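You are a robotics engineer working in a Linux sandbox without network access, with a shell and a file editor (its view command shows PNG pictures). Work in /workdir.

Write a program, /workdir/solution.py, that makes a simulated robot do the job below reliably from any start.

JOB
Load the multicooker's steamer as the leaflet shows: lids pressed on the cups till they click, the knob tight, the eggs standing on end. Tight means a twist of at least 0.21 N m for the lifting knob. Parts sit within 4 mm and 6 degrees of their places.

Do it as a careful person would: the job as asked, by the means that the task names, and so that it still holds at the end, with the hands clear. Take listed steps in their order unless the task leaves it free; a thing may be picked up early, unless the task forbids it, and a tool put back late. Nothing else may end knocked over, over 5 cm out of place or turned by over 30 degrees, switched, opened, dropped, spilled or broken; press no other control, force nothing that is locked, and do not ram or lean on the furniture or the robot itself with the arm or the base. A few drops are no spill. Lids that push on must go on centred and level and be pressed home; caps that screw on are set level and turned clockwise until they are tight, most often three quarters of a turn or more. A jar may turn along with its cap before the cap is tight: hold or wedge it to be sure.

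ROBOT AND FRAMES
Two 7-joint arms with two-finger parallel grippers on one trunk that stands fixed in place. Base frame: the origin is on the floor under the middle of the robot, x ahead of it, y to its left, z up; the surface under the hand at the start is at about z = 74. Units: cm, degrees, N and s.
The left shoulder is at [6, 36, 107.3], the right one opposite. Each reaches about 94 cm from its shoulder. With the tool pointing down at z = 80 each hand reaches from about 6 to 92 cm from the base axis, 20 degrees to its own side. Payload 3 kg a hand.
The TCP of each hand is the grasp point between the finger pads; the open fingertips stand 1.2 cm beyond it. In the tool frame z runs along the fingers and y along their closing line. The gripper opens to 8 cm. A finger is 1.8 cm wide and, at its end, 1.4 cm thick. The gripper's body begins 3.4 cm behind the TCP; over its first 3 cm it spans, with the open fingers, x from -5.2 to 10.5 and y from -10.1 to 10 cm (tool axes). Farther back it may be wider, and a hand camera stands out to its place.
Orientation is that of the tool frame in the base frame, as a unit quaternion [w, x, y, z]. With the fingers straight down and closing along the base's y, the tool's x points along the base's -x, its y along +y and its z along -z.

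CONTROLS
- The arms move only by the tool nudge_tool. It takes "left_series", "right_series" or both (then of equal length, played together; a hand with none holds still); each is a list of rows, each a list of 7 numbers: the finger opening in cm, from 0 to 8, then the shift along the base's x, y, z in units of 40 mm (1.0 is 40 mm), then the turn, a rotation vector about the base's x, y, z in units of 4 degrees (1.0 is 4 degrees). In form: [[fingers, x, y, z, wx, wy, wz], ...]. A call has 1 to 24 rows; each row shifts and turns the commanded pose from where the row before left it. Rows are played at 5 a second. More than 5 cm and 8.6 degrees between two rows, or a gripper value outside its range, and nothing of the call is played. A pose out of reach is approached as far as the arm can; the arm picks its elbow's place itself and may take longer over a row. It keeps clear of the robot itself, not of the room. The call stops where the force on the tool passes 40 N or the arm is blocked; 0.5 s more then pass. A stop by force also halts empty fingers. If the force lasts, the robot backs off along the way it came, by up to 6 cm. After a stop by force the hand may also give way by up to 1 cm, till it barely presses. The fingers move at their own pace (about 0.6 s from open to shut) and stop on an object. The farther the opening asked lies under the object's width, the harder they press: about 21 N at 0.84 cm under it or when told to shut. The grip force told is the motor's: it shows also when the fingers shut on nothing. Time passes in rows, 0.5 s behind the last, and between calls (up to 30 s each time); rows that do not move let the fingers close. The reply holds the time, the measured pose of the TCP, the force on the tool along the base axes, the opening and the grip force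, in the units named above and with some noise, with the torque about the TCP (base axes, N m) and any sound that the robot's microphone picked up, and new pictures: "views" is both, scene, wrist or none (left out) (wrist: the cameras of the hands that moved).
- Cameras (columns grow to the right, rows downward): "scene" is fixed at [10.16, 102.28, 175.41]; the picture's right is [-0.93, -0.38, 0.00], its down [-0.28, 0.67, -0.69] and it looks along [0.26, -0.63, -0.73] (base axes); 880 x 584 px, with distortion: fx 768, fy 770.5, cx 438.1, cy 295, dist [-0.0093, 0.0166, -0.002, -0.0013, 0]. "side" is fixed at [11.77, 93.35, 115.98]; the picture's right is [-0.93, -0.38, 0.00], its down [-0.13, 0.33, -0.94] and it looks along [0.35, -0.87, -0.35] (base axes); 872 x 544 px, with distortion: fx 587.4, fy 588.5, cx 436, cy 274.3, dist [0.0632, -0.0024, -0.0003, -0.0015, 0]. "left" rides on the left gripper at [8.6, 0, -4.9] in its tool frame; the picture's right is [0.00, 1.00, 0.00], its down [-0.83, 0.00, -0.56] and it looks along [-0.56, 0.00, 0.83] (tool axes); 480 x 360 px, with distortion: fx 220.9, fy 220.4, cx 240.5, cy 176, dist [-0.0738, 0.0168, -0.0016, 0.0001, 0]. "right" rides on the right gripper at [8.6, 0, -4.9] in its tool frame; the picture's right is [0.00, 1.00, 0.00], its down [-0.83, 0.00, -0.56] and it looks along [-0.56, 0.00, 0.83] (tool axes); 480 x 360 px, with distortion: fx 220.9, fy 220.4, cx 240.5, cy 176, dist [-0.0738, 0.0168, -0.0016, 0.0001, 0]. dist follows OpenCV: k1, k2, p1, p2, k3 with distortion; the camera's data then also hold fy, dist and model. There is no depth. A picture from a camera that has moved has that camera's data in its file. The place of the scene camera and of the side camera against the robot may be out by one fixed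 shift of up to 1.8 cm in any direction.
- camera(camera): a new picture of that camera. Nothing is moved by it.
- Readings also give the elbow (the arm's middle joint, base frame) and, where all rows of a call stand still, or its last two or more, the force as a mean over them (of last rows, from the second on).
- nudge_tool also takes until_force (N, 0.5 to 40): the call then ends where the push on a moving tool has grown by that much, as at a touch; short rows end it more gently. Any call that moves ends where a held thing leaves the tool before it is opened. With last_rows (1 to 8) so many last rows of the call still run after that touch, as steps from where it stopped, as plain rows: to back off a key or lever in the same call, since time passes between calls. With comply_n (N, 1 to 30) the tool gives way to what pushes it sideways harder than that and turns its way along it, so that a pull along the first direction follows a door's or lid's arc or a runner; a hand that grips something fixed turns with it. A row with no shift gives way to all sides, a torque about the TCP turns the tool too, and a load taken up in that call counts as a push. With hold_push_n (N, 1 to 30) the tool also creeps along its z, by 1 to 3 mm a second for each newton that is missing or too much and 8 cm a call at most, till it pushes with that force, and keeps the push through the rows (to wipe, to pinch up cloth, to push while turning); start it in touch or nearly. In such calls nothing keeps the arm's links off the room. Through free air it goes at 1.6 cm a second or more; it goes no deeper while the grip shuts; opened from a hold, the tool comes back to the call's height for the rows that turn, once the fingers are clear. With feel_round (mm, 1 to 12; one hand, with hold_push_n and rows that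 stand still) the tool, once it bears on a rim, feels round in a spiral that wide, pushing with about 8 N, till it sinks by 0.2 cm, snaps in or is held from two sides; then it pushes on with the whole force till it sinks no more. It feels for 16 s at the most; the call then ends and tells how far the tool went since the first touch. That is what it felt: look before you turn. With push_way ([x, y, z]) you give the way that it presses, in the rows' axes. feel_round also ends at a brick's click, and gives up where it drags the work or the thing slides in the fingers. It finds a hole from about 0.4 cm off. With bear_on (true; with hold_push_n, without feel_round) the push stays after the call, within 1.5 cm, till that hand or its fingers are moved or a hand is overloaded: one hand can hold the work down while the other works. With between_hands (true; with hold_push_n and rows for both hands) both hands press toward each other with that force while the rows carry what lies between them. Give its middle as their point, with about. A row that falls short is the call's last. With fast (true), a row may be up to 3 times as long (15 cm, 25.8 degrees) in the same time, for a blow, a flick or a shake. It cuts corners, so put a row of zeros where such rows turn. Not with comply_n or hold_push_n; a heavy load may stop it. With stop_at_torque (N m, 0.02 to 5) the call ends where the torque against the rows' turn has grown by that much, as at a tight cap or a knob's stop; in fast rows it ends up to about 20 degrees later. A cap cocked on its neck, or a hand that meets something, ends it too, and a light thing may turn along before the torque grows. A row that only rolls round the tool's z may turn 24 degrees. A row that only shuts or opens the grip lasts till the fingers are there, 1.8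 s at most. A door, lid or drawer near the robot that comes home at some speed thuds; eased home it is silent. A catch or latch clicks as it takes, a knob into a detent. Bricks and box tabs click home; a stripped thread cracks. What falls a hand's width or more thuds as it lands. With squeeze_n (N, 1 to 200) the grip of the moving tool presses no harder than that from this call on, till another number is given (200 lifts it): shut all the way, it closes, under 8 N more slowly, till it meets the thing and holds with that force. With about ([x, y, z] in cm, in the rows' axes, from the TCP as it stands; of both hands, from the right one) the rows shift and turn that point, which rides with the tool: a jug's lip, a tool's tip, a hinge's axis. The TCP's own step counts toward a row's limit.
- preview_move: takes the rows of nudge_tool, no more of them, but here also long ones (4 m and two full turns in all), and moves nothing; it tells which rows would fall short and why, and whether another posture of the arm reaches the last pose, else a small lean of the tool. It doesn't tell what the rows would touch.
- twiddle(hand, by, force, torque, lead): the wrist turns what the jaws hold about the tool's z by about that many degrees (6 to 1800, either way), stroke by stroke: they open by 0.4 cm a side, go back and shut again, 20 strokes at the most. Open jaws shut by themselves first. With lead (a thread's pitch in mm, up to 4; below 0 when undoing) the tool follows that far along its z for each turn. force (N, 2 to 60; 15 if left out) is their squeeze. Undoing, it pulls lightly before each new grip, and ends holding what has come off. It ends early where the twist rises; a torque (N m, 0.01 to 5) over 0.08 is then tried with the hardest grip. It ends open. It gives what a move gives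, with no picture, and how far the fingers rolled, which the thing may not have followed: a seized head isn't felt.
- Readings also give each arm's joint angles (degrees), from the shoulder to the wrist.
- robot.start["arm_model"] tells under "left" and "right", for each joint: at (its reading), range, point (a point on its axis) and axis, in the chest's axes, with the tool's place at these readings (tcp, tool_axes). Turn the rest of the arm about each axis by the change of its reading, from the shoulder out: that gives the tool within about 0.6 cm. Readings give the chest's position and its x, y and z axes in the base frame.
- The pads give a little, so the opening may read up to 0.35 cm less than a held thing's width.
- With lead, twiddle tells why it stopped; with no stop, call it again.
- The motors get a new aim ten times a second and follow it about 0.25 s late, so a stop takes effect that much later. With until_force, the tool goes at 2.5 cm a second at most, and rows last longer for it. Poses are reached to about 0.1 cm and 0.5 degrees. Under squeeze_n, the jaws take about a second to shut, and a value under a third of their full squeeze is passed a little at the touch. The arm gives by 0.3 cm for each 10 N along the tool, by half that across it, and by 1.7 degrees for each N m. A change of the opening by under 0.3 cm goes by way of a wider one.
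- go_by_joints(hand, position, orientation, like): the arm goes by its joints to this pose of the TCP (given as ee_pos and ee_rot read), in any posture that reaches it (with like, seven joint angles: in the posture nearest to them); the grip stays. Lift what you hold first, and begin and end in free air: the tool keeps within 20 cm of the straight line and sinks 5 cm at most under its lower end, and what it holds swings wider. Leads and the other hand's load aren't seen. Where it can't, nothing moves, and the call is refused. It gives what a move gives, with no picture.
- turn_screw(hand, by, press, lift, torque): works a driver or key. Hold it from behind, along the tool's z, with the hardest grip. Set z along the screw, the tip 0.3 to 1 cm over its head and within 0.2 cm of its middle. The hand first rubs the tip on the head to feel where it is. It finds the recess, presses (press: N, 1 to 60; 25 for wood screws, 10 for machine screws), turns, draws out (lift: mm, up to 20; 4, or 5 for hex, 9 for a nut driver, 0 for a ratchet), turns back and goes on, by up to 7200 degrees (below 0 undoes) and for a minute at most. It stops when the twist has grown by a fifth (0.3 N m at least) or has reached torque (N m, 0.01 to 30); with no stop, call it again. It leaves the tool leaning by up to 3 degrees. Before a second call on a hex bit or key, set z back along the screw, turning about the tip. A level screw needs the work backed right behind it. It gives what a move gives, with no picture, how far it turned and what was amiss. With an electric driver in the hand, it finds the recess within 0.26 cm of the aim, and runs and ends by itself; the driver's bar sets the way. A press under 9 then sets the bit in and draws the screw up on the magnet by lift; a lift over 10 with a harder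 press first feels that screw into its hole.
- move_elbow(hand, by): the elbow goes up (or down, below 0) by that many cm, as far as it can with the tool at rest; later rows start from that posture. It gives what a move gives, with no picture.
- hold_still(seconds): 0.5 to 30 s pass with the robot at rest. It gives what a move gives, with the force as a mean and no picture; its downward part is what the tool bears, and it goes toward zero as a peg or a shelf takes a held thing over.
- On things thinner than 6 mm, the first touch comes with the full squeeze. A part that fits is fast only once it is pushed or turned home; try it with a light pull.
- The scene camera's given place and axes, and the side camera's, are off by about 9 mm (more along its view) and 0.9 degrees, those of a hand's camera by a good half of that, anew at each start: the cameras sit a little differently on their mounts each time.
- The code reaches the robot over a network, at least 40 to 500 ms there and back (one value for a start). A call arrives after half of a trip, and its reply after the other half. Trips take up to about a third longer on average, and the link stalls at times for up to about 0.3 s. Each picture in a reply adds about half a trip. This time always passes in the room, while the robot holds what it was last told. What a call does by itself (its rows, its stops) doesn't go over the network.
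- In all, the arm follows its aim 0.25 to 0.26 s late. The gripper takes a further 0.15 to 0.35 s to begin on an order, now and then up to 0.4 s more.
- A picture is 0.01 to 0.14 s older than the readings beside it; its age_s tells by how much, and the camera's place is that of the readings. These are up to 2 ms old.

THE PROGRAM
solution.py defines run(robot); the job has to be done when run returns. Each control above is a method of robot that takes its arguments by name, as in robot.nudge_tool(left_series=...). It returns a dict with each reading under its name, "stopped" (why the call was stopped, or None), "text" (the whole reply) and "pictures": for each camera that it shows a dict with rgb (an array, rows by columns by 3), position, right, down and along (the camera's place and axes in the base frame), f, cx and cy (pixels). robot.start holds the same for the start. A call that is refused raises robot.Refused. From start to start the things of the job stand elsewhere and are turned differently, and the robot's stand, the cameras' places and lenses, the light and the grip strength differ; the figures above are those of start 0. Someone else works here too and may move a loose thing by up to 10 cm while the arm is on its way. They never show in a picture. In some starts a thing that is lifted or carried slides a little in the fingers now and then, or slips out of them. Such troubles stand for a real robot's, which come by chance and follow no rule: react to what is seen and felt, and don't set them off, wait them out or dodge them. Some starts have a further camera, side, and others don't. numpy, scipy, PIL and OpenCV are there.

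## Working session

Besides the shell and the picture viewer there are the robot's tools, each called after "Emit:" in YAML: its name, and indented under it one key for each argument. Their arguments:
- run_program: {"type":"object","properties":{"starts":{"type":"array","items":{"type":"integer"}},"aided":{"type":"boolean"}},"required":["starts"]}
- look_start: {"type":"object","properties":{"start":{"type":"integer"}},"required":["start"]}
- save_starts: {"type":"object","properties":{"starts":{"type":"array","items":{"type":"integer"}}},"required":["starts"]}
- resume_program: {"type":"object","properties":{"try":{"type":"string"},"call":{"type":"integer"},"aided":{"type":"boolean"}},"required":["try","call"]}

Start 0 reads:
clock: 0.0
left_ee_pos: [53.74, 12.31, 103.49]
left_ee_rot: [0.0, 0.0, 1.0, 0.0]
left_force: [-0.1, -0.1, 0.7]
left_moment: [0.02, -0.04, -0.01]
left_finger_gap: 8.02
left_grasp_force: 0.0
left_joint angles: [20.4, -0.3, 5.9, 124.5, 0.0, 55.8, 26.3]
left_elbow: [13.04, 32.64, 138.65]
right_ee_pos: [50.76, -36.58, 110.27]
right_ee_rot: [-0.001, -0.001, 1.0, -0.001]
right_force: [0.3, 0.4, -0.8]
right_moment: [0.02, 0.04, -0.03]
right_finger_gap: 7.98
right_grasp_force: 0.1
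right_joint angles: [-1.7, -18.6, 1.0, 133.9, 0.2, 64.8, -0.9]
right_elbow: [3.58, -35.88, 139.92]
chest position: [0.0, 0.0, 107.31]
chest axes: [[1.0, 0.0, 0.0], [0.0, 1.0, 0.0], [0.0, 0.0, 1.0]]
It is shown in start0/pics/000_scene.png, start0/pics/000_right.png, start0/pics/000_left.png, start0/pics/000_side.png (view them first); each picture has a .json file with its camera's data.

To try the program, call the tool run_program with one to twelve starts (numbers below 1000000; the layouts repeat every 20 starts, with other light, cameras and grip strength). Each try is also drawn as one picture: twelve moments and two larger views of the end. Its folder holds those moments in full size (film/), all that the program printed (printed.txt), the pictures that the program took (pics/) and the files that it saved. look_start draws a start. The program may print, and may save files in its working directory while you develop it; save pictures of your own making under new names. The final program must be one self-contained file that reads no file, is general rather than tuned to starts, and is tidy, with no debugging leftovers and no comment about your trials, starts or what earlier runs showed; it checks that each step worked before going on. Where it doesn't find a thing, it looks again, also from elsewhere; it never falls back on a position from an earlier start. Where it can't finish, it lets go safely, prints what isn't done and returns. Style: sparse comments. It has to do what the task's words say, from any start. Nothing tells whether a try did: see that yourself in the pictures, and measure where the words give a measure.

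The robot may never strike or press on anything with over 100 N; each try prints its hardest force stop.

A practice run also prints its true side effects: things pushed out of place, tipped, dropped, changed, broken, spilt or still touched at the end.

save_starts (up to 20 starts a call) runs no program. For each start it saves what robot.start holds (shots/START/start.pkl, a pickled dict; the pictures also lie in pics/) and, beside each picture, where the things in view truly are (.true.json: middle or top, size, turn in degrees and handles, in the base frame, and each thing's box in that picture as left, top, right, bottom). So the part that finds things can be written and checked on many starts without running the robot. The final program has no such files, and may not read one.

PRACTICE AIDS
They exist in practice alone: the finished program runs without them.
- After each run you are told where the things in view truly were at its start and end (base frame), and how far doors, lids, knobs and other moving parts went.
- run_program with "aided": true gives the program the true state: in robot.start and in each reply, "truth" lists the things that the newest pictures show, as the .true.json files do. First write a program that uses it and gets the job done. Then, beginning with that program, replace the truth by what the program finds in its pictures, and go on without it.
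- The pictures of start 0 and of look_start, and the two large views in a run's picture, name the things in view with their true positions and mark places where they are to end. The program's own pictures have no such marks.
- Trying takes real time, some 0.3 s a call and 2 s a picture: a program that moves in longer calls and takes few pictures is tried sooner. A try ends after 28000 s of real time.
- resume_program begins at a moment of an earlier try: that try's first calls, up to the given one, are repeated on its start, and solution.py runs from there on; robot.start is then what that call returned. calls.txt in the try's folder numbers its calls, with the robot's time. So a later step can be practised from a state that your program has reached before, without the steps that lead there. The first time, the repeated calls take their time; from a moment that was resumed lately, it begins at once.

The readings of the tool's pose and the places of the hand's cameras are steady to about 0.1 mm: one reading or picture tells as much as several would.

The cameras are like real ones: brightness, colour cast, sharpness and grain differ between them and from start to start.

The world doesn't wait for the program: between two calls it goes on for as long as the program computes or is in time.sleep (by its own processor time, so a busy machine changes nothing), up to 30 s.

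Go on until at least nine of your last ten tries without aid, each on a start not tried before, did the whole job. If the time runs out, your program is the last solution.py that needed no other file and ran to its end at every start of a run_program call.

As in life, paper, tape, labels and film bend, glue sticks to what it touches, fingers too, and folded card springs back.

```bash
cd /workdir; ls -laR . | head -50; for f in start0/pics/*.json; do echo $f; cat $f; echo; done; nproc; free -g; python3 -c "import cv2, numpy, scipy; print(cv2.__version__, numpy.__version__, scipy.__version__)"
```

```text
.:
total 16
drwxr-xr-x  4 agent agent 4096 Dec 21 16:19 .
drwxr-xr-x 22 root  root  4096 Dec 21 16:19 ..
drwxr-xr-x  2 agent agent 4096 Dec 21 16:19 pics
drwxr-xr-x  3 agent agent 4096 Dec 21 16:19 start0

./pics:
total 8
drwxr-xr-x 2 agent agent 4096 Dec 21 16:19 .
drwxr-xr-x 4 agent agent 4096 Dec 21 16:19 ..

./start0:
total 12
drwxr-xr-x 3 agent agent 4096 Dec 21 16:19 .
drwxr-xr-x 4 agent agent 4096 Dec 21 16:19 ..
drwxr-xr-x 2 agent agent 4096 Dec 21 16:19 pics

./start0/pics:
total 1660
drwxr-xr-x 2 agent agent   4096 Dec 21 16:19 .
drwxr-xr-x 3 agent agent   4096 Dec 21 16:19 ..
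-rw-r--r-- 1 agent agent    269 Jan  1  1970 000_left.json
-rw-r--r-- 1 agent agent 227519 Jan  1  1970 000_left.png
-rw-r--r-- 1 agent agent    274 Jan  1  1970 000_right.json
-rw-r--r-- 1 agent agent 202048 Jan  1  1970 000_right.png
-rw-r--r-- 1 agent agent    276 Jan  1  1970 000_scene.json
-rw-r--r-- 1 agent agent 641975 Jan  1  1970 000_scene.png
-rw-r--r-- 1 agent agent    276 Jan  1  1970 000_side.json
-rw-r--r-- 1 agent agent 596234 Jan  1  1970 000_side.png
start0/pics/000_left.json
{"position": [45.12, 12.31, 108.35], "right": [0.0, 1.0, 0.0003], "down": [0.8263, -0.0001, 0.5632], "along": [0.5632, 0.0003, -0.8263], "f": 220.9, "cx": 240.5, "cy": 176.0, "fy": 220.4, "dist": [-0.0738, 0.0168, -0.0016, 0.0001, 0], "model": "radial", "age_s": 0.099}
start0/pics/000_right.json
{"position": [42.24, -36.64, 115.1], "right": [-0.0007, 1.0, -0.0023], "down": [0.8268, 0.0019, 0.5626], "along": [0.5626, -0.0015, -0.8268], "f": 220.9, "cx": 240.5, "cy": 176.0, "fy": 220.4, "dist": [-0.0738, 0.0168, -0.0016, 0.0001, 0], "model": "radial", "age_s": 0.086}
start0/pics/000_scene.json
{"position": [10.16, 102.28, 175.41], "right": [-0.9259, -0.3778, 0.0], "down": [-0.275, 0.6739, -0.6857], "along": [0.2591, -0.6349, -0.7279], "f": 768.0, "cx": 438.1, "cy": 295.0, "fy": 770.5, "dist": [-0.0093, 0.0166, -0.002, -0.0013, 0], "model": "radial", "age_s": 0.107}
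start0/pics/000_side.json
{"position": [11.77, 93.35, 115.98], "right": [-0.9268, -0.3757, 0.0], "down": [-0.1326, 0.327, -0.9357], "along": [0.3515, -0.8671, -0.3528], "f": 587.4, "cx": 436.0, "cy": 274.3, "fy": 588.5, "dist": [0.0632, -0.0024, -0.0003, -0.0015, 0], "model": "radial", "age_s": 0.083}
2
               total        used        free      shared  buff/cache   available
Mem:               3           0           3           0           0           3
Swap:              0           0           0
4.12.0 2.3.5 1.16.1
```

View /workdir/start0/pics/000_scene.png

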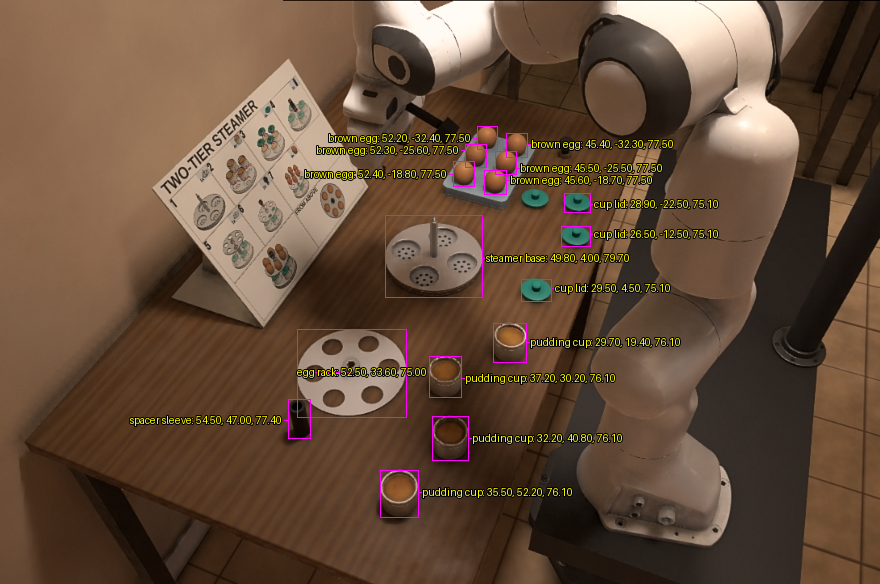

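View /workdir/start0/pics/000_side.png

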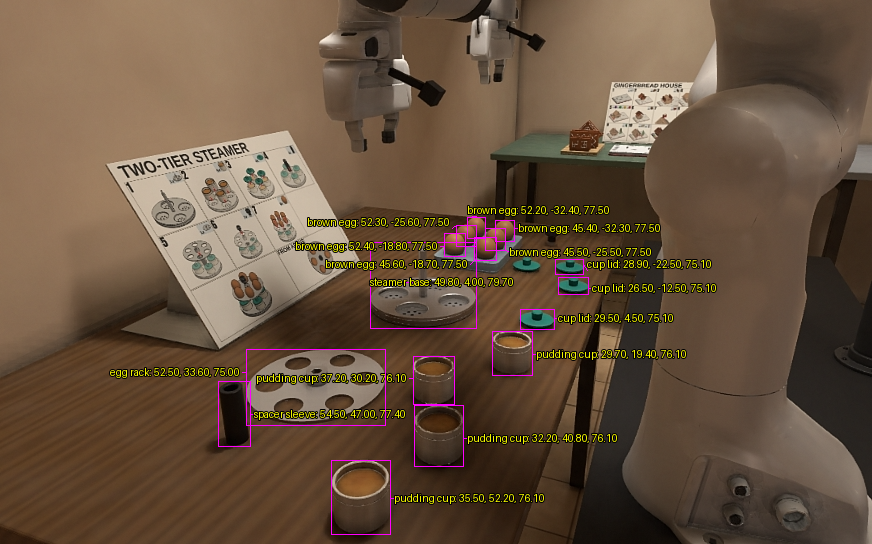

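View /workdir/start0/pics/000_left.png

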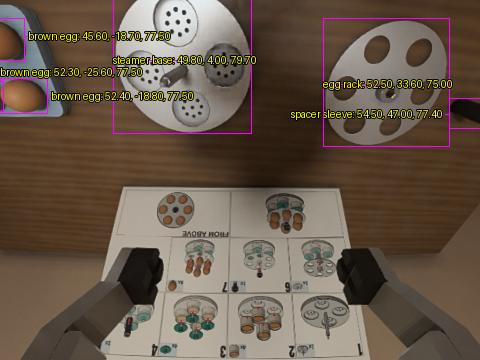

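View /workdir/start0/pics/000_right.png

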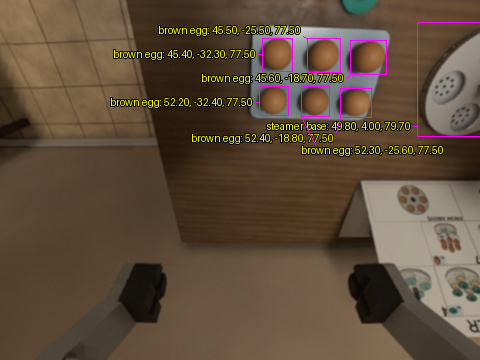

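Emit:
save_starts:
  starts: [0,1,2,3,4,5,6,7,8,9,10,11,12,13,14,15,16,17,18,19]

```text
shots/0: start.pkl, pics/000_scene.true.json, pics/000_right.true.json, pics/000_left.true.json, pics/000_side.true.json
shots/1: start.pkl, pics/000_scene.true.json, pics/000_right.true.json, pics/000_left.true.json, pics/000_side.true.json
shots/2: start.pkl, pics/000_scene.true.json, pics/000_right.true.json, pics/000_left.true.json, pics/000_side.true.json
shots/3: start.pkl, pics/000_scene.true.json, pics/000_right.true.json, pics/000_left.true.json, pics/000_side.true.json
shots/4: start.pkl, pics/000_scene.true.json, pics/000_right.true.json, pics/000_left.true.json, pics/000_side.true.json
shots/5: start.pkl, pics/000_scene.true.json, pics/000_right.true.json, pics/000_left.true.json, pics/000_side.true.json
shots/6: start.pkl, pics/000_scene.true.json, pics/000_right.true.json, pics/000_left.true.json, pics/000_side.true.json
shots/7: start.pkl, pics/000_scene.true.json, pics/000_right.true.json, pics/000_left.true.json, pics/000_side.true.json
shots/8: start.pkl, pics/000_scene.true.json, pics/000_right.true.json, pics/000_left.true.json, pics/000_side.true.json
shots/9: start.pkl, pics/000_scene.true.json, pics/000_right.true.json, pics/000_left.true.json, pics/000_side.true.json
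shots/10: start.pkl, pics/000_scene.true.json, pics/000_right.true.json, pics/000_left.true.json, pics/000_side.true.json
shots/11: start.pkl, pics/000_scene.true.json, pics/000_right.true.json, pics/000_left.true.json, pics/000_side.true.json
shots/12: start.pkl, pics/000_scene.true.json, pics/000_right.true.json, pics/000_left.true.json, pics/000_side.true.json
shots/13: start.pkl, pics/000_scene.true.json, pics/000_right.true.json, pics/000_left.true.json, pics/000_side.true.json
shots/14: start.pkl, pics/000_scene.true.json, pics/000_right.true.json, pics/000_left.true.json, pics/000_side.true.json
shots/15: start.pkl, pics/000_scene.true.json, pics/000_right.true.json, pics/000_left.true.json, pics/000_side.true.json
shots/16: start.pkl, pics/000_scene.true.json, pics/000_right.true.json, pics/000_left.true.json, pics/000_side.true.json
shots/17: start.pkl, pics/000_scene.true.json, pics/000_right.true.json, pics/000_left.true.json, pics/000_side.true.json
shots/18: start.pkl, pics/000_scene.true.json, pics/000_right.true.json, pics/000_left.true.json, pics/000_side.true.json
shots/19: start.pkl, pics/000_scene.true.json, pics/000_right.true.json, pics/000_left.true.json, pics/000_side.true.json
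```

```bash
cd /workdir; ls -R shots/0 shots/1; cat shots/0/pics/000_scene.true.json; echo; python3 -c "
import pickle
s=pickle.load(open('shots/0/start.pkl','rb'))
for k,v in s.items():
    if k=='pictures':
        for c,p in v.items():
            print(c,{a:(b if a!='rgb' else b.shape) for a,b in p.items()})
    else: print(k,repr(v))
"
```

```text
shots/0:
pics
start.pkl

shots/0/pics:
000_left.json
000_left.png
000_left.true.json
000_right.json
000_right.png
000_right.true.json
000_scene.json
000_scene.png
000_scene.true.json
000_side.json
000_side.png
000_side.true.json

shots/1:
pics
start.pkl

shots/1/pics:
000_left.json
000_left.png
000_left.true.json
000_right.json
000_right.png
000_right.true.json
000_scene.json
000_scene.png
000_scene.true.json
000_side.json
000_side.png
000_side.true.json
{"time_s": 0.0, "things": [{"name": "steamer base", "centre": [49.8, 4.0, 79.7], "size": [18.4, 18.4, 11.4], "yaw": -41.0, "tilt": 0, "foot_top_z": [74.0, 85.4], "box": [385, 215, 482, 297]}, {"name": "pudding cup", "centre": [29.7, 19.4, 76.1], "size": [5.3, 5.3, 4.2], "yaw": 39.0, "tilt": 0, "foot_top_z": [74.0, 78.2], "box": [493, 323, 526, 362]}, {"name": "pudding cup", "centre": [35.5, 52.2, 76.1], "size": [5.3, 5.3, 4.2], "yaw": -6.0, "tilt": 0, "foot_top_z": [74.0, 78.2], "box": [380, 470, 418, 517]}, {"name": "pudding cup", "centre": [32.2, 40.8, 76.1], "size": [5.3, 5.3, 4.2], "yaw": 28.0, "tilt": 0, "foot_top_z": [74.0, 78.2], "box": [432, 416, 468, 460]}, {"name": "pudding cup", "centre": [37.2, 30.2, 76.1], "size": [5.3, 5.3, 4.2], "yaw": -125.0, "tilt": 0, "foot_top_z": [74.0, 78.2], "box": [429, 356, 461, 397]}, {"name": "spacer sleeve", "centre": [54.5, 47.0, 77.4], "size": [2.5, 2.5, 6.8], "yaw": 78.0, "tilt": 0, "foot_top_z": [74.0, 80.8], "box": [288, 399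, 310, 438]}, {"name": "egg rack", "centre": [52.5, 33.6, 75.0], "size": [18.0, 18.0, 2.0], "yaw": -91.0, "tilt": 0, "foot_top_z": [74.0, 76.0], "box": [297, 329, 406, 417]}, {"name": "brown egg", "centre": [45.6, -18.7, 77.5], "size": [4.4, 4.4, 5.7], "yaw": -91.0, "tilt": 0, "foot_top_z": [74.7, 80.4], "box": [484, 170, 506, 194]}, {"name": "brown egg", "centre": [45.5, -25.5, 77.5], "size": [4.4, 4.4, 5.7], "yaw": -91.0, "tilt": 0, "foot_top_z": [74.7, 80.4], "box": [495, 151, 516, 174]}, {"name": "brown egg", "centre": [45.4, -32.3, 77.5], "size": [4.4, 4.4, 5.7], "yaw": -91.0, "tilt": 0, "foot_top_z": [74.7, 80.4], "box": [506, 133, 527, 157]}, {"name": "brown egg", "centre": [52.4, -18.8, 77.5], "size": [4.4, 4.4, 5.7], "yaw": -91.0, "tilt": 0, "foot_top_z": [74.7, 80.4], "box": [453, 161, 474, 186]}, {"name": "brown egg", "centre": [52.3, -25.6, 77.5], "size": [4.4, 4.4, 5.7], "yaw": -91.0, "tilt": 0, "foot_top_z": [74.7, 80.4], "box": [465, 144, 486, 167]}, {"name": "brown egg", "centre": [52.2, -32.4, 77.5], "size": [4.4, 4.4, 5.7], "yaw": -91.0, "tilt": 0, "foot_top_z": [74.7, 80.4], "box": [477, 126, 497, 149]}, {"name": "cup lid", "centre": [26.5, -12.5, 75.1], "size": [5.5, 5.5, 2.3], "yaw": -19.0, "tilt": 0, "foot_top_z": [74.0, 76.3], "box": [561, 226, 590, 246]}, {"name": "cup lid", "centre": [28.9, -22.5, 75.1], "size": [5.5, 5.5, 2.3], "yaw": -120.0, "tilt": 0, "foot_top_z": [74.0, 76.3], "box": [564, 193, 590, 212]}, {"name": "cup lid", "centre": [29.5, 4.5, 75.1], "size": [5.5, 5.5, 2.3], "yaw": 147.0, "tilt": 0, "foot_top_z": [74.0, 76.3], "box": [521, 279, 551, 301]}]}
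stopped None
text 'clock: 0.0\nleft_ee_pos: [53.74, 12.31, 103.49]\nleft_ee_rot: [0.0, 0.0, 1.0, 0.0]\nleft_force: [-0.1, -0.1, 0.7]\nleft_moment: [0.02, -0.04, -0.01]\nleft_finger_gap: 8.02\nleft_grasp_force: 0.0\nleft_joint angles: [20.4, -0.3, 5.9, 124.5, 0.0, 55.8, 26.3]\nleft_elbow: [13.04, 32.64, 138.65]\nright_ee_pos: [50.76, -36.58, 110.27]\nright_ee_rot: [-0.001, -0.001, 1.0, -0.001]\nright_force: [0.3, 0.4, -0.8]\nright_moment: [0.02, 0.04, -0.03]\nright_finger_gap: 7.98\nright_grasp_force: 0.1\nright_joint angles: [-1.7, -18.6, 1.0, 133.9, 0.2, 64.8, -0.9]\nright_elbow: [3.58, -35.88, 139.92]\nchest position: [0.0, 0.0, 107.31]\nchest axes: [[1.0, 0.0, 0.0], [0.0, 1.0, 0.0], [0.0, 0.0, 1.0]]'
clock 0.0
left_ee_pos [53.74, 12.31, 103.49]
left_ee_rot [0.0, 0.0, 1.0, 0.0]
left_force [-0.1, -0.1, 0.7]
left_moment [0.02, -0.04, -0.01]
left_finger_gap 8.02
left_grasp_force 0.0
left_joint angles [20.4, -0.3, 5.9, 124.5, 0.0, 55.8, 26.3]
left_elbow [13.04, 32.64, 138.65]
right_ee_pos [50.76, -36.58, 110.27]
right_ee_rot [-0.001, -0.001, 1.0, -0.001]
right_force [0.3, 0.4, -0.8]
right_moment [0.02, 0.04, -0.03]
right_finger_gap 7.98
right_grasp_force 0.1
right_joint angles [-1.7, -18.6, 1.0, 133.9, 0.2, 64.8, -0.9]
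right_elbow [3.58, -35.88, 139.92]
chest position [0.0, 0.0, 107.31]
chest axes [[1.0, 0.0, 0.0], [0.0, 1.0, 0.0], [0.0, 0.0, 1.0]]
scene {'position': array([ 10.16, 102.28, 175.41]), 'right': array([-0.9259, -0.3778,  0.    ]), 'down': array([-0.275 ,  0.6739, -0.6857]), 'along': array([ 0.2591, -0.6349, -0.7279]), 'f': 768.0, 'cx': 438.1, 'cy': 295.0, 'fy': 770.5, 'dist': array([-0.0093,  0.0166, -0.002 , -0.0013,  0.    ]), 'model': 'radial', 'age_s': 0.107, 'rgb': (584, 880, 3)}
right {'position': array([ 42.24, -36.64, 115.1 ]), 'right': array([-7.0e-04,  1.0e+00, -2.3e-03]), 'down': array([0.8268, 0.0019, 0.5626]), 'along': array([ 0.5626, -0.0015, -0.8268]), 'f': 220.9, 'cx': 240.5, 'cy': 176.0, 'fy': 220.4, 'dist': array([-0.0738,  0.0168, -0.0016,  0.0001,  0.    ]), 'model': 'radial', 'age_s': 0.086, 'rgb': (360, 480, 3)}
left {'position': array([ 45.12,  12.31, 108.35]), 'right': array([0.e+00, 1.e+00, 3.e-04]), 'down': array([ 8.263e-01, -1.000e-04,  5.632e-01]), 'along': array([ 5.632e-01,  3.000e-04, -8.263e-01]), 'f': 220.9, 'cx': 240.5, 'cy': 176.0, 'fy': 220.4, 'dist': array([-0.0738,  0.0168, -0.0016,  0.0001,  0.    ]), 'model': 'radial', 'age_s': 0.099, 'rgb': (360, 480, 3)}
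side {'position': array([ 11.77,  93.35, 115.98]), 'right': array([-0.9268, -0.3757,  0.    ]), 'down': array([-0.1326,  0.327 , -0.9357]), 'along': array([ 0.3515, -0.8671, -0.3528]), 'f': 587.4, 'cx': 436.0, 'cy': 274.3, 'fy': 588.5, 'dist': array([ 0.0632, -0.0024, -0.0003, -0.0015,  0.    ]), 'model': 'radial', 'age_s': 0.083, 'rgb': (544, 872, 3)}
arm_model {'left': {'at': [20.44, -0.3, 5.92, 124.49, 0.03, 55.8, 26.34], 'range': [[-164.0, 164.0], [-99.0, 99.0], [-164.0, 164.0], [6.0, 174.0], [-164.0, 164.0], [-33.0, 179.0], [-209.0, 119.0]], 'point': [[6.0, 36.0, 0.0], [6.0, 36.0, 0.0], [5.85, 36.06, 31.6], [13.24, 32.39, 31.64], [45.85, 16.23, 16.89], [45.85, 16.23, 16.89], [53.74, 12.33, 6.19]], 'axis': [[0.0, 0.0, -1.0], [0.3493, 0.937, 0.0], [0.0048, -0.0018, -1.0], [0.4441, 0.896, 0.0005], [-0.7412, 0.3671, 0.562], [0.4438, 0.8961, 0.0], [-0.0001, 0.0, 1.0]], 'slides': [False, False, False, False, False, False, False], 'tcp': [53.74, 12.33, -3.81], 'tool_axes': [[-1.0, 0.0001, -0.0001], [0.0001, 1.0, 0.0], [0.0001, 0.0, -1.0]]}, 'right': {'at': [-1.73, -18.64, 0.96, 133.87, 0.18, 64.82, -0.95], 'range': [[-164.0, 164.0], [-99.0, 99.0], [-164.0, 164.0], [6.0, 174.0], [-164.0, 164.0], [-33.0, 179.0], [-209.0, 119.0]], 'point': [[6.0, -36.0, 0.0], [6.0, -36.0, 0.0], [-4.09, -35.7, 29.94], [3.72, -35.79, 32.58], [41.97, -36.39, 23.67], [41.97, -36.39, 23.67], [50.76, -36.55, 12.96]], 'axis': [[0.0, 0.0, 1.0], [0.0301, 0.9995, 0.0], [-0.3194, 0.0096, 0.9476], [0.0143, 0.9999, -0.0053], [0.9044, -0.0152, -0.4263], [0.0157, 0.9999, -0.0024], [-0.001, -0.0024, -1.0]], 'slides': [False, False, False, False, False, False, False], 'tcp': [50.75, -36.58, 2.96], 'tool_axes': [[-1.0, -0.0009, 0.001], [-0.0009, 1.0, -0.0024], [-0.001, -0.0024, -1.0]]}}
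```

```bash
cd /workdir; cat > summ.py <<'E'
import pickle, json, glob, numpy as np
for s in range(20):
    st=pickle.load(open(f'shots/{s}/start.pkl','rb'))
    th={}
    for f in glob.glob(f'shots/{s}/pics/*.true.json'):
        for t in json.load(open(f))['things']:
            th[(t['name'],tuple(t['centre']))]=t
    print('==',s,list(st['pictures']),st['left_ee_pos'],st['right_ee_pos'],st['chest position'],st['pictures']['scene']['position'], st['pictures']['left']['f'],st['pictures']['right']['f'])
    names=sorted({k[0] for k in th})
    for n in names:
        L=[t for k,t in th.items() if k[0]==n]
        print('  ',n,L[0]['size'],L[0]['foot_top_z'],[(t['centre'][0],t['centre'][1]) for t in L], L[0]['yaw'], {k:v for k,v in L[0].items() if k not in('name','centre','size','yaw','tilt','foot_top_z','box')})
E
python3 summ.py
```

```text
== 0 ['scene', 'right', 'left', 'side'] [53.74, 12.31, 103.49] [50.76, -36.58, 110.27] [0.0, 0.0, 107.31] [ 10.16 102.28 175.41] 220.9 220.9
   brown egg [4.4, 4.4, 5.7] [74.7, 80.4] [(45.6, -18.7), (45.5, -25.5), (45.4, -32.3), (52.4, -18.8), (52.3, -25.6), (52.2, -32.4)] -91.0 {}
   cup lid [5.5, 5.5, 2.3] [74.0, 76.3] [(26.5, -12.5), (28.9, -22.5), (29.5, 4.5)] -19.0 {}
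   egg rack [18.0, 18.0, 2.0] [74.0, 76.0] [(52.5, 33.6)] -91.0 {}
   pudding cup [5.3, 5.3, 4.2] [74.0, 78.2] [(29.7, 19.4), (35.5, 52.2), (32.2, 40.8), (37.2, 30.2)] 39.0 {}
   spacer sleeve [2.5, 2.5, 6.8] [74.0, 80.8] [(54.5, 47.0)] 78.0 {}
   steamer base [18.4, 18.4, 11.4] [74.0, 85.4] [(49.8, 4.0)] -41.0 {}
== 1 ['scene', 'right', 'left', 'side'] [50.41, 22.57, 112.89] [60.46, -26.05, 106.93] [-0.02, -0.01, 107.3] [ 10.14  69.73 158.45] 220.9 220.9
   brown egg [4.4, 4.4, 5.7] [74.7, 80.4] [(52.2, -7.8), (50.9, -14.5), (49.5, -21.1), (58.9, -9.2), (57.5, -15.9), (56.2, -22.5)] -102.0 {}
   cup lid [5.5, 5.5, 2.3] [74.0, 76.3] [(29.9, -6.7), (29.3, -18.4), (33.6, 5.7)] -103.0 {}
   egg rack [18.0, 18.0, 2.0] [74.0, 76.0] [(55.4, 35.5)] 139.0 {}
   pudding cup [5.3, 5.3, 4.2] [74.0, 78.2] [(35.8, 18.8), (35.7, 53.8), (35.6, 35.6), (37.7, 44.7)] 156.0 {}
   spacer sleeve [2.5, 2.5, 6.8] [74.0, 80.8] [(25.9, 34.1)] -28.0 {}
   steamer base [18.4, 18.4, 11.4] [74.0, 85.4] [(51.7, 8.8)] -85.0 {}
== 2 ['scene', 'right', 'left', 'side'] [55.53, 17.57, 106.87] [57.04, -33.08, 107.95] [0.01, 0.0, 107.31] [ 17.88  82.53 142.05] 220.9 220.9
   brown egg [4.4, 4.4, 5.7] [74.7, 80.4] [(52.9, -17.7), (56.3, -23.5), (59.8, -29.4), (58.7, -14.2), (62.2, -20.1), (65.7, -25.9)] -59.0 {}
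   cup lid [5.5, 5.5, 2.3] [74.0, 76.3] [(29.3, -3.8), (32.3, -16.2), (40.7, -9.5)] -139.0 {}
   egg rack [18.0, 18.0, 2.0] [74.0, 76.0] [(57.5, 38.9)] 81.0 {}
   pudding cup [5.3, 5.3, 4.2] [74.0, 78.2] [(40.8, 47.6), (31.9, 32.6), (33.5, 7.9), (33.0, 20.3)] 49.0 {}
   spacer sleeve [2.5, 2.5, 6.8] [74.0, 80.8] [(52.0, 19.3)] 33.0 {}
   steamer base [18.4, 18.4, 11.4] [74.0, 85.4] [(49.6, 5.9)] -90.0 {}
== 3 ['scene', 'right', 'left', 'side'] [51.76, 18.53, 110.19] [58.6, -21.17, 109.34] [0.01, 0.0, 107.29] [ 12.94  69.67 152.28] 220.9 220.9
   brown egg [4.4, 4.4, 5.7] [74.7, 80.4] [(48.8, -5.2), (48.9, -12.0), (49.0, -18.8), (55.6, -5.2), (55.7, -12.0), (55.8, -18.8)] -90.0 {}
   cup lid [5.5, 5.5, 2.3] [74.0, 76.3] [(34.7, -6.8), (26.7, -14.9), (31.0, 3.1)] 90.0 {}
   egg rack [18.0, 18.0, 2.0] [74.0, 76.0] [(61.3, 39.2)] 175.0 {}
   pudding cup [5.3, 5.3, 4.2] [74.0, 78.2] [(29.6, 19.1), (29.8, 43.7), (46.3, 27.9), (32.6, 34.8)] -41.0 {}
   spacer sleeve [2.5, 2.5, 6.8] [74.0, 80.8] [(41.0, 44.9)] -139.0 {}
   steamer base [18.4, 18.4, 11.4] [74.0, 85.4] [(47.0, 11.1)] 89.0 {}
== 4 ['scene', 'right', 'left', 'side'] [58.47, 16.27, 107.21] [50.63, -27.01, 106.31] [-0.01, 0.01, 107.3] [-22.53 131.36 183.5 ] 220.9 220.9
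   brown egg [4.4, 4.4, 5.7] [74.7, 80.4] [(60.2, -11.8), (61.2, -18.5), (62.1, -25.3), (66.9, -10.9), (67.9, -17.6), (47.6, -40.3)] -82.0 {}
   cup lid [5.5, 5.5, 2.3] [74.0, 76.3] [(39.3, -13.0), (38.8, -23.5), (50.1, -11.0)] -101.0 {}
   egg rack [18.0, 18.0, 2.0] [74.0, 76.0] [(72.1, 41.1)] 30.0 {}
   pudding cup [5.3, 5.3, 4.2] [74.0, 78.2] [(35.7, 17.1), (48.8, 29.1), (45.2, 17.8), (45.0, 48.3)] -151.0 {}
   spacer sleeve [2.5, 2.5, 6.8] [74.0, 80.8] [(42.9, 6.5)] 79.0 {}
   steamer base [18.4, 18.4, 11.4] [74.0, 85.4] [(62.6, 9.9)] -155.0 {}
== 5 ['scene', 'right', 'left', 'side'] [54.64, 17.01, 111.04] [59.35, -28.32, 109.8] [0.01, 0.0, 107.29] [ 22.58  70.99 168.13] 220.9 220.9
   brown egg [4.4, 4.4, 5.7] [74.7, 80.4] [(53.7, -11.5), (53.5, -18.3), (53.4, -25.1), (60.5, -11.6), (60.3, -18.4), (57.4, -36.4)] -91.0 {}
   cup lid [5.5, 5.5, 2.3] [74.0, 76.3] [(28.5, -3.1), (28.9, -20.6), (33.4, -11.6)] -99.0 {}
   egg rack [18.0, 18.0, 2.0] [74.0, 76.0] [(51.9, 41.6)] 104.0 {}
   pudding cup [5.3, 5.3, 4.2] [74.0, 78.2] [(36.0, 30.1), (28.0, 39.1), (28.4, 12.9), (29.5, 51.4)] 168.0 {}
   spacer sleeve [2.5, 2.5, 6.8] [74.0, 80.8] [(27.1, 27.0)] 93.0 {}
   steamer base [18.4, 18.4, 11.4] [74.0, 85.4] [(48.5, 4.7)] -91.0 {}
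== 6 ['scene', 'right', 'left', 'side'] [57.8, 23.75, 111.12] [55.56, -23.49, 110.74] [0.0, -0.0, 107.31] [ 11.76  67.96 169.09] 220.9 220.9
   brown egg [4.4, 4.4, 5.7] [74.7, 80.4] [(57.9, -9.2), (57.9, -16.0), (57.9, -22.8), (64.7, -9.2), (64.7, -16.0), (76.8, -26.2)] -90.0 {}
   cup lid [5.5, 5.5, 2.3] [74.0, 76.3] [(48.2, -6.4), (38.0, -11.8), (34.9, -1.6)] -110.0 {}
   egg rack [18.0, 18.0, 2.0] [74.0, 76.0] [(62.7, 44.9)] 13.0 {}
   pudding cup [5.3, 5.3, 4.2] [74.0, 78.2] [(45.6, 33.3), (37.2, 27.4), (41.8, 14.9), (37.3, 49.8)] -94.0 {}
   spacer sleeve [2.5, 2.5, 6.8] [74.0, 80.8] [(48.2, 44.9)] -113.0 {}
   steamer base [18.4, 18.4, 11.4] [74.0, 85.4] [(60.2, 15.6)] -129.0 {}
== 7 ['scene', 'right', 'left', 'side'] [52.32, 19.33, 109.48] [58.61, -27.69, 104.83] [0.01, -0.0, 107.3] [ 21.07  88.67 137.39] 220.9 220.9
   brown egg [4.4, 4.4, 5.7] [74.7, 80.4] [(51.4, -14.5), (53.7, -20.8), (56.1, -27.2), (57.8, -12.1), (60.1, -18.5), (62.5, -24.9)] -70.0 {}
   cup lid [5.5, 5.5, 2.3] [74.0, 76.3] [(30.0, -7.1), (31.9, -19.2), (39.1, 3.5)] -54.0 {}
   egg rack [18.0, 18.0, 2.0] [74.0, 76.0] [(55.3, 44.2)] -113.0 {}
   pudding cup [5.3, 5.3, 4.2] [74.0, 78.2] [(33.0, 37.3), (34.3, 47.1), (32.8, 12.4), (42.1, 15.5)] 94.0 {}
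   spacer sleeve [2.5, 2.5, 6.8] [74.0, 80.8] [(39.2, 34.9)] 110.0 {}
   steamer base [18.4, 18.4, 11.4] [74.0, 85.4] [(57.6, 18.3)] 175.0 {}
== 8 ['scene', 'right', 'left', 'side'] [40.58, 6.24, 107.62] [49.14, -33.02, 113.26] [0.02, 0.0, 107.29] [  1.7  -63.05 138.1 ] 220.9 220.9
   brown egg [4.4, 4.4, 5.7] [74.7, 80.4] [(54.9, -13.4), (51.9, -19.5), (48.9, -25.6), (61.0, -16.4), (58.0, -22.5), (47.7, -38.3)] -116.0 {}
   cup lid [5.5, 5.5, 2.3] [74.0, 76.3] [(29.2, -5.3), (28.9, -23.9), (34.6, -13.7)] 172.0 {}
   egg rack [18.0, 18.0, 2.0] [74.0, 76.0] [(59.2, 33.2)] -159.0 {}
   pudding cup [5.3, 5.3, 4.2] [74.0, 78.2] [(38.6, -4.6), (30.7, 26.0), (34.6, 35.1), (41.0, 19.8)] 162.0 {}
   spacer sleeve [2.5, 2.5, 6.8] [74.0, 80.8] [(45.5, 48.3)] 124.0 {}
   steamer base [18.4, 18.4, 11.4] [74.0, 85.4] [(54.7, 2.8)] 0.0 {}
== 9 ['scene', 'right', 'left', 'side'] [53.77, 13.34, 105.35] [49.1, -33.14, 107.28] [0.0, -0.01, 107.29] [ 11.14  73.36 139.77] 220.9 220.9
   brown egg [4.4, 4.4, 5.7] [74.7, 80.4] [(53.2, -17.0), (51.7, -23.6), (50.1, -30.2), (59.9, -18.5), (58.3, -25.2), (44.4, -40.6)] -103.0 {}
   cup lid [5.5, 5.5, 2.3] [74.0, 76.3] [(36.0, -17.8), (27.4, -23.2), (31.8, -5.6)] -77.0 {}
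   egg rack [18.0, 18.0, 2.0] [74.0, 76.0] [(52.6, 25.7)] 102.0 {}
   pudding cup [5.3, 5.3, 4.2] [74.0, 78.2] [(38.1, 5.4), (26.0, 21.6), (34.2, 17.7), (40.5, 41.8)] 17.0 {}
   spacer sleeve [2.5, 2.5, 6.8] [74.0, 80.8] [(29.7, 6.5)] -24.0 {}
   steamer base [18.4, 18.4, 11.4] [74.0, 85.4] [(54.9, 0.0)] 78.0 {}
== 10 ['scene', 'right', 'left', 'side'] [64.45, 17.94, 110.64] [54.67, -25.78, 106.26] [-0.01, -0.0, 107.32] [ 29.21  78.83 147.92] 220.9 220.9
   brown egg [4.4, 4.4, 5.7] [74.7, 80.4] [(66.3, -12.4), (65.1, -19.1), (63.9, -25.8), (73.0, -13.6), (71.8, -20.3), (65.5, -43.2)] -100.0 {}
   cup lid [5.5, 5.5, 2.3] [74.0, 76.3] [(41.3, -1.7), (42.8, -12.8), (50.8, -3.3)] 50.0 {}
   egg rack [18.0, 18.0, 2.0] [74.0, 76.0] [(77.5, 36.8)] 86.0 {}
   pudding cup [5.3, 5.3, 4.2] [74.0, 78.2] [(42.5, 11.5), (53.1, 47.6), (47.3, 21.2), (43.1, 32.1)] 168.0 {}
   spacer sleeve [2.5, 2.5, 6.8] [74.0, 80.8] [(52.6, 39.4)] -174.0 {}
   steamer base [18.4, 18.4, 11.4] [74.0, 85.4] [(70.9, 12.7)] 17.0 {}
== 11 ['scene', 'right', 'left', 'side'] [57.08, 22.03, 112.99] [51.76, -30.59, 113.38] [0.0, -0.0, 107.31] [ 23.76 -70.78 143.94] 220.9 220.9
   brown egg [4.4, 4.4, 5.7] [74.7, 80.4] [(47.9, -14.2), (47.9, -21.0), (47.9, -27.8), (54.7, -14.2), (54.7, -21.0), (44.6, -34.6)] -90.0 {}
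   cup lid [5.5, 5.5, 2.3] [74.0, 76.3] [(36.9, -13.0), (27.0, -20.0), (34.2, 5.2)] -97.0 {}
   egg rack [18.0, 18.0, 2.0] [74.0, 76.0] [(63.1, 31.3)] 12.0 {}
   pudding cup [5.3, 5.3, 4.2] [74.0, 78.2] [(24.7, 18.3), (28.0, 34.7), (32.9, 13.4), (35.9, 51.7)] 74.0 {}
   spacer sleeve [2.5, 2.5, 6.8] [74.0, 80.8] [(45.6, 42.2)] -76.0 {}
   steamer base [18.4, 18.4, 11.4] [74.0, 85.4] [(52.1, 5.5)] 142.0 {}
== 12 ['scene', 'right', 'left', 'side'] [45.92, 25.54, 109.13] [62.6, -20.55, 108.27] [0.0, 0.0, 107.31] [ 60.16  74.66 163.59] 220.9 220.9
   brown egg [4.4, 4.4, 5.7] [74.7, 80.4] [(73.8, -2.6), (73.3, -9.4), (72.8, -16.2), (80.6, -3.1), (80.1, -9.9), (65.4, -30.2)] -94.0 {}
   cup lid [5.5, 5.5, 2.3] [74.0, 76.3] [(53.8, -1.4), (53.0, -11.4), (62.7, -2.0)] 179.0 {}
   egg rack [18.0, 18.0, 2.0] [74.0, 76.0] [(82.6, 41.8)] 168.0 {}
   pudding cup [5.3, 5.3, 4.2] [74.0, 78.2] [(60.1, 55.6), (61.7, 43.3), (58.9, 24.5), (66.3, 34.3)] -14.0 {}
   spacer sleeve [2.5, 2.5, 6.8] [74.0, 80.8] [(57.9, 13.0)] -171.0 {}
   steamer base [18.4, 18.4, 11.4] [74.0, 85.4] [(76.6, 14.5)] -160.0 {}
== 13 ['scene', 'right', 'left', 'side'] [60.36, 2.44, 110.85] [52.52, -40.19, 104.86] [0.0, -0.01, 107.3] [ 48.14  50.55 165.89] 220.9 220.9
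   brown egg [4.4, 4.4, 5.7] [74.7, 80.4] [(50.5, -12.8), (52.9, -19.2), (55.2, -25.6), (56.8, -10.5), (59.2, -16.8), (61.6, -23.2)] -69.0 {}
   cup lid [5.5, 5.5, 2.3] [74.0, 76.3] [(27.3, -22.1), (27.0, -32.9), (39.1, -22.6)] -77.0 {}
   egg rack [18.0, 18.0, 2.0] [74.0, 76.0] [(57.7, 18.8)] -172.0 {}
   pudding cup [5.3, 5.3, 4.2] [74.0, 78.2] [(31.8, 11.9), (42.8, 38.9), (24.6, 23.5), (34.9, 20.6)] -87.0 {}
   spacer sleeve [2.5, 2.5, 6.8] [74.0, 80.8] [(24.8, 6.4)] 110.0 {}
   steamer base [18.4, 18.4, 11.4] [74.0, 85.4] [(33.5, -7.4)] -93.0 {}
== 14 ['scene', 'right', 'left', 'side'] [61.24, 20.25, 105.46] [42.17, -33.38, 107.95] [-0.01, 0.01, 107.29] [ 24.34  71.23 143.17] 220.9 220.9
   brown egg [4.4, 4.4, 5.7] [74.7, 80.4] [(54.2, -23.0), (56.8, -29.3), (59.4, -35.6), (60.5, -20.4), (63.1, -26.7), (65.7, -33.0)] -68.0 {}
   cup lid [5.5, 5.5, 2.3] [74.0, 76.3] [(41.0, -14.8), (31.6, -17.9), (31.1, -4.5)] 130.0 {}
   egg rack [18.0, 18.0, 2.0] [74.0, 76.0] [(62.8, 30.9)] -83.0 {}
   pudding cup [5.3, 5.3, 4.2] [74.0, 78.2] [(32.4, 19.7), (35.2, 6.7), (44.8, 39.9), (48.2, 22.8)] 4.0 {}
   spacer sleeve [2.5, 2.5, 6.8] [74.0, 80.8] [(35.6, 31.2)] -15.0 {}
   steamer base [18.4, 18.4, 11.4] [74.0, 85.4] [(53.5, 6.4)] 90.0 {}
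== 15 ['scene', 'right', 'left', 'side'] [61.89, 20.59, 103.32] [55.09, -18.54, 111.56] [0.0, -0.01, 107.28] [  1.05 127.14 203.5 ] 220.9 220.9
   brown egg [4.4, 4.4, 5.7] [74.7, 80.4] [(61.8, -7.5), (61.4, -14.2), (61.1, -21.0), (68.6, -7.8), (68.2, -14.6), (67.9, -21.4)] -93.0 {}
   cup lid [5.5, 5.5, 2.3] [74.0, 76.3] [(42.9, -1.8), (42.9, -13.5), (51.9, 2.1)] 46.0 {}
   egg rack [18.0, 18.0, 2.0] [74.0, 76.0] [(70.0, 40.8)] 19.0 {}
   pudding cup [5.3, 5.3, 4.2] [74.0, 78.2] [(44.6, 48.9), (53.2, 47.5), (49.3, 14.1), (45.4, 34.1)] -176.0 {}
   spacer sleeve [2.5, 2.5, 6.8] [74.0, 80.8] [(51.5, 55.9)] -137.0 {}
   steamer base [18.4, 18.4, 11.4] [74.0, 85.4] [(71.0, 11.4)] -69.0 {}
== 16 ['scene', 'right', 'left', 'side'] [55.63, 16.67, 109.5] [49.99, -20.52, 104.9] [-0.01, -0.0, 107.3] [ 11.87  78.83 153.36] 220.9 220.9
   brown egg [4.4, 4.4, 5.7] [74.7, 80.4] [(51.5, -13.4), (51.2, -20.1), (50.9, -26.9), (58.3, -13.7), (58.0, -20.5), (48.3, -39.9)] -93.0 {}
   cup lid [5.5, 5.5, 2.3] [74.0, 76.3] [(31.2, -2.4), (33.6, -21.2), (40.0, -10.6)] 5.0 {}
   egg rack [18.0, 18.0, 2.0] [74.0, 76.0] [(55.8, 44.7)] -170.0 {}
   pudding cup [5.3, 5.3, 4.2] [74.0, 78.2] [(40.4, 0.7), (32.8, 29.7), (42.8, 22.4), (35.2, 52.1)] 111.0 {}
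   spacer sleeve [2.5, 2.5, 6.8] [74.0, 80.8] [(39.3, 12.9)] 25.0 {}
   steamer base [18.4, 18.4, 11.4] [74.0, 85.4] [(60.0, 6.9)] -99.0 {}
== 17 ['scene', 'right', 'left', 'side'] [58.1, 22.18, 102.99] [51.19, -18.52, 104.51] [-0.01, 0.01, 107.31] [ 85.85 -76.43 182.73] 220.9 220.9
   brown egg [4.4, 4.4, 5.7] [74.7, 80.4] [(57.6, -6.2), (58.2, -13.0), (58.8, -19.8), (64.4, -5.6), (65.0, -12.4), (76.5, -23.9)] -85.0 {}
   cup lid [5.5, 5.5, 2.3] [74.0, 76.3] [(37.2, -8.0), (38.3, -20.6), (40.1, 8.0)] -79.0 {}
   egg rack [18.0, 18.0, 2.0] [74.0, 76.0] [(61.6, 30.7)] -5.0 {}
   pudding cup [5.3, 5.3, 4.2] [74.0, 78.2] [(38.8, 20.3), (42.6, 43.9), (46.8, 24.8), (42.0, 35.4)] -115.0 {}
   spacer sleeve [2.5, 2.5, 6.8] [74.0, 80.8] [(59.0, 44.5)] -132.0 {}
   steamer base [18.4, 18.4, 11.4] [74.0, 85.4] [(54.3, 10.0)] -90.0 {}
== 18 ['scene', 'right', 'left', 'side'] [47.82, 8.11, 106.07] [45.99, -32.09, 111.41] [0.0, -0.01, 107.31] [ 20.63  74.52 140.79] 220.9 220.9
   brown egg [4.4, 4.4, 5.7] [74.7, 80.4] [(63.2, -20.2), (62.5, -26.9), (61.8, -33.7), (70.0, -20.9), (69.3, -27.6), (68.6, -34.4)] -96.0 {}
   cup lid [5.5, 5.5, 2.3] [74.0, 76.3] [(37.5, -12.6), (39.2, -21.7), (50.3, -16.0)] -34.0 {}
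   egg rack [18.0, 18.0, 2.0] [74.0, 76.0] [(65.7, 34.1)] -63.0 {}
   pudding cup [5.3, 5.3, 4.2] [74.0, 78.2] [(43.6, 17.9), (38.7, 37.8), (45.5, -6.9), (45.6, 29.4)] -123.0 {}
   spacer sleeve [2.5, 2.5, 6.8] [74.0, 80.8] [(50.2, 46.3)] -118.0 {}
   steamer base [18.4, 18.4, 11.4] [74.0, 85.4] [(63.4, 4.9)] -171.0 {}
== 19 ['scene', 'right', 'left', 'side'] [55.89, 14.58, 110.89] [46.84, -41.86, 106.04] [0.01, 0.0, 107.3] [ 19.05  70.22 147.13] 220.9 220.9
   brown egg [4.4, 4.4, 5.7] [74.7, 80.4] [(59.6, -27.5), (61.2, -34.1), (62.9, -40.7), (66.1, -25.8), (67.8, -32.4), (69.5, -39.0)] -76.0 {}
   cup lid [5.5, 5.5, 2.3] [74.0, 76.3] [(38.1, -17.1), (38.4, -32.6), (48.7, -22.3)] -118.0 {}
   egg rack [18.0, 18.0, 2.0] [74.0, 76.0] [(65.2, 34.5)] 151.0 {}
   pudding cup [5.3, 5.3, 4.2] [74.0, 78.2] [(45.5, 19.7), (40.0, 0.0), (38.6, 11.4), (42.8, 33.8)] 63.0 {}
   spacer sleeve [2.5, 2.5, 6.8] [74.0, 80.8] [(38.7, 21.8)] 30.0 {}
   steamer base [18.4, 18.4, 11.4] [74.0, 85.4] [(59.1, -4.8)] 150.0 {}
```

```bash
cd /workdir; mkdir -p view; python3 -c "
import cv2, numpy as np
for k in range(5):
    ims=[cv2.imread(f'shots/{s}/pics/000_scene.png') for s in range(4*k,4*k+4)]
    print([i.shape for i in ims])
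    ims=[cv2.resize(i,(880,584)) for i in ims]
    cv2.imwrite(f'view/sc{k}.png',np.vstack([np.hstack(ims[:2]),np.hstack(ims[2:])]))
im=cv2.imread('shots/0/pics/000_side.png')[120:360,95:375]
cv2.imwrite('view/leaf.png',cv2.resize(im,None,fx=4,fy=4,interpolation=cv2.INTER_CUBIC))
"
```

```text
[(584, 880, 3), (584, 880, 3), (584, 880, 3), (584, 880, 3)]
[(584, 880, 3), (584, 880, 3), (584, 880, 3), (584, 880, 3)]
[(584, 880, 3), (584, 880, 3), (584, 880, 3), (584, 880, 3)]
[(584, 880, 3), (584, 880, 3), (584, 880, 3), (584, 880, 3)]
[(584, 880, 3), (584, 880, 3), (584, 880, 3), (584, 880, 3)]
```

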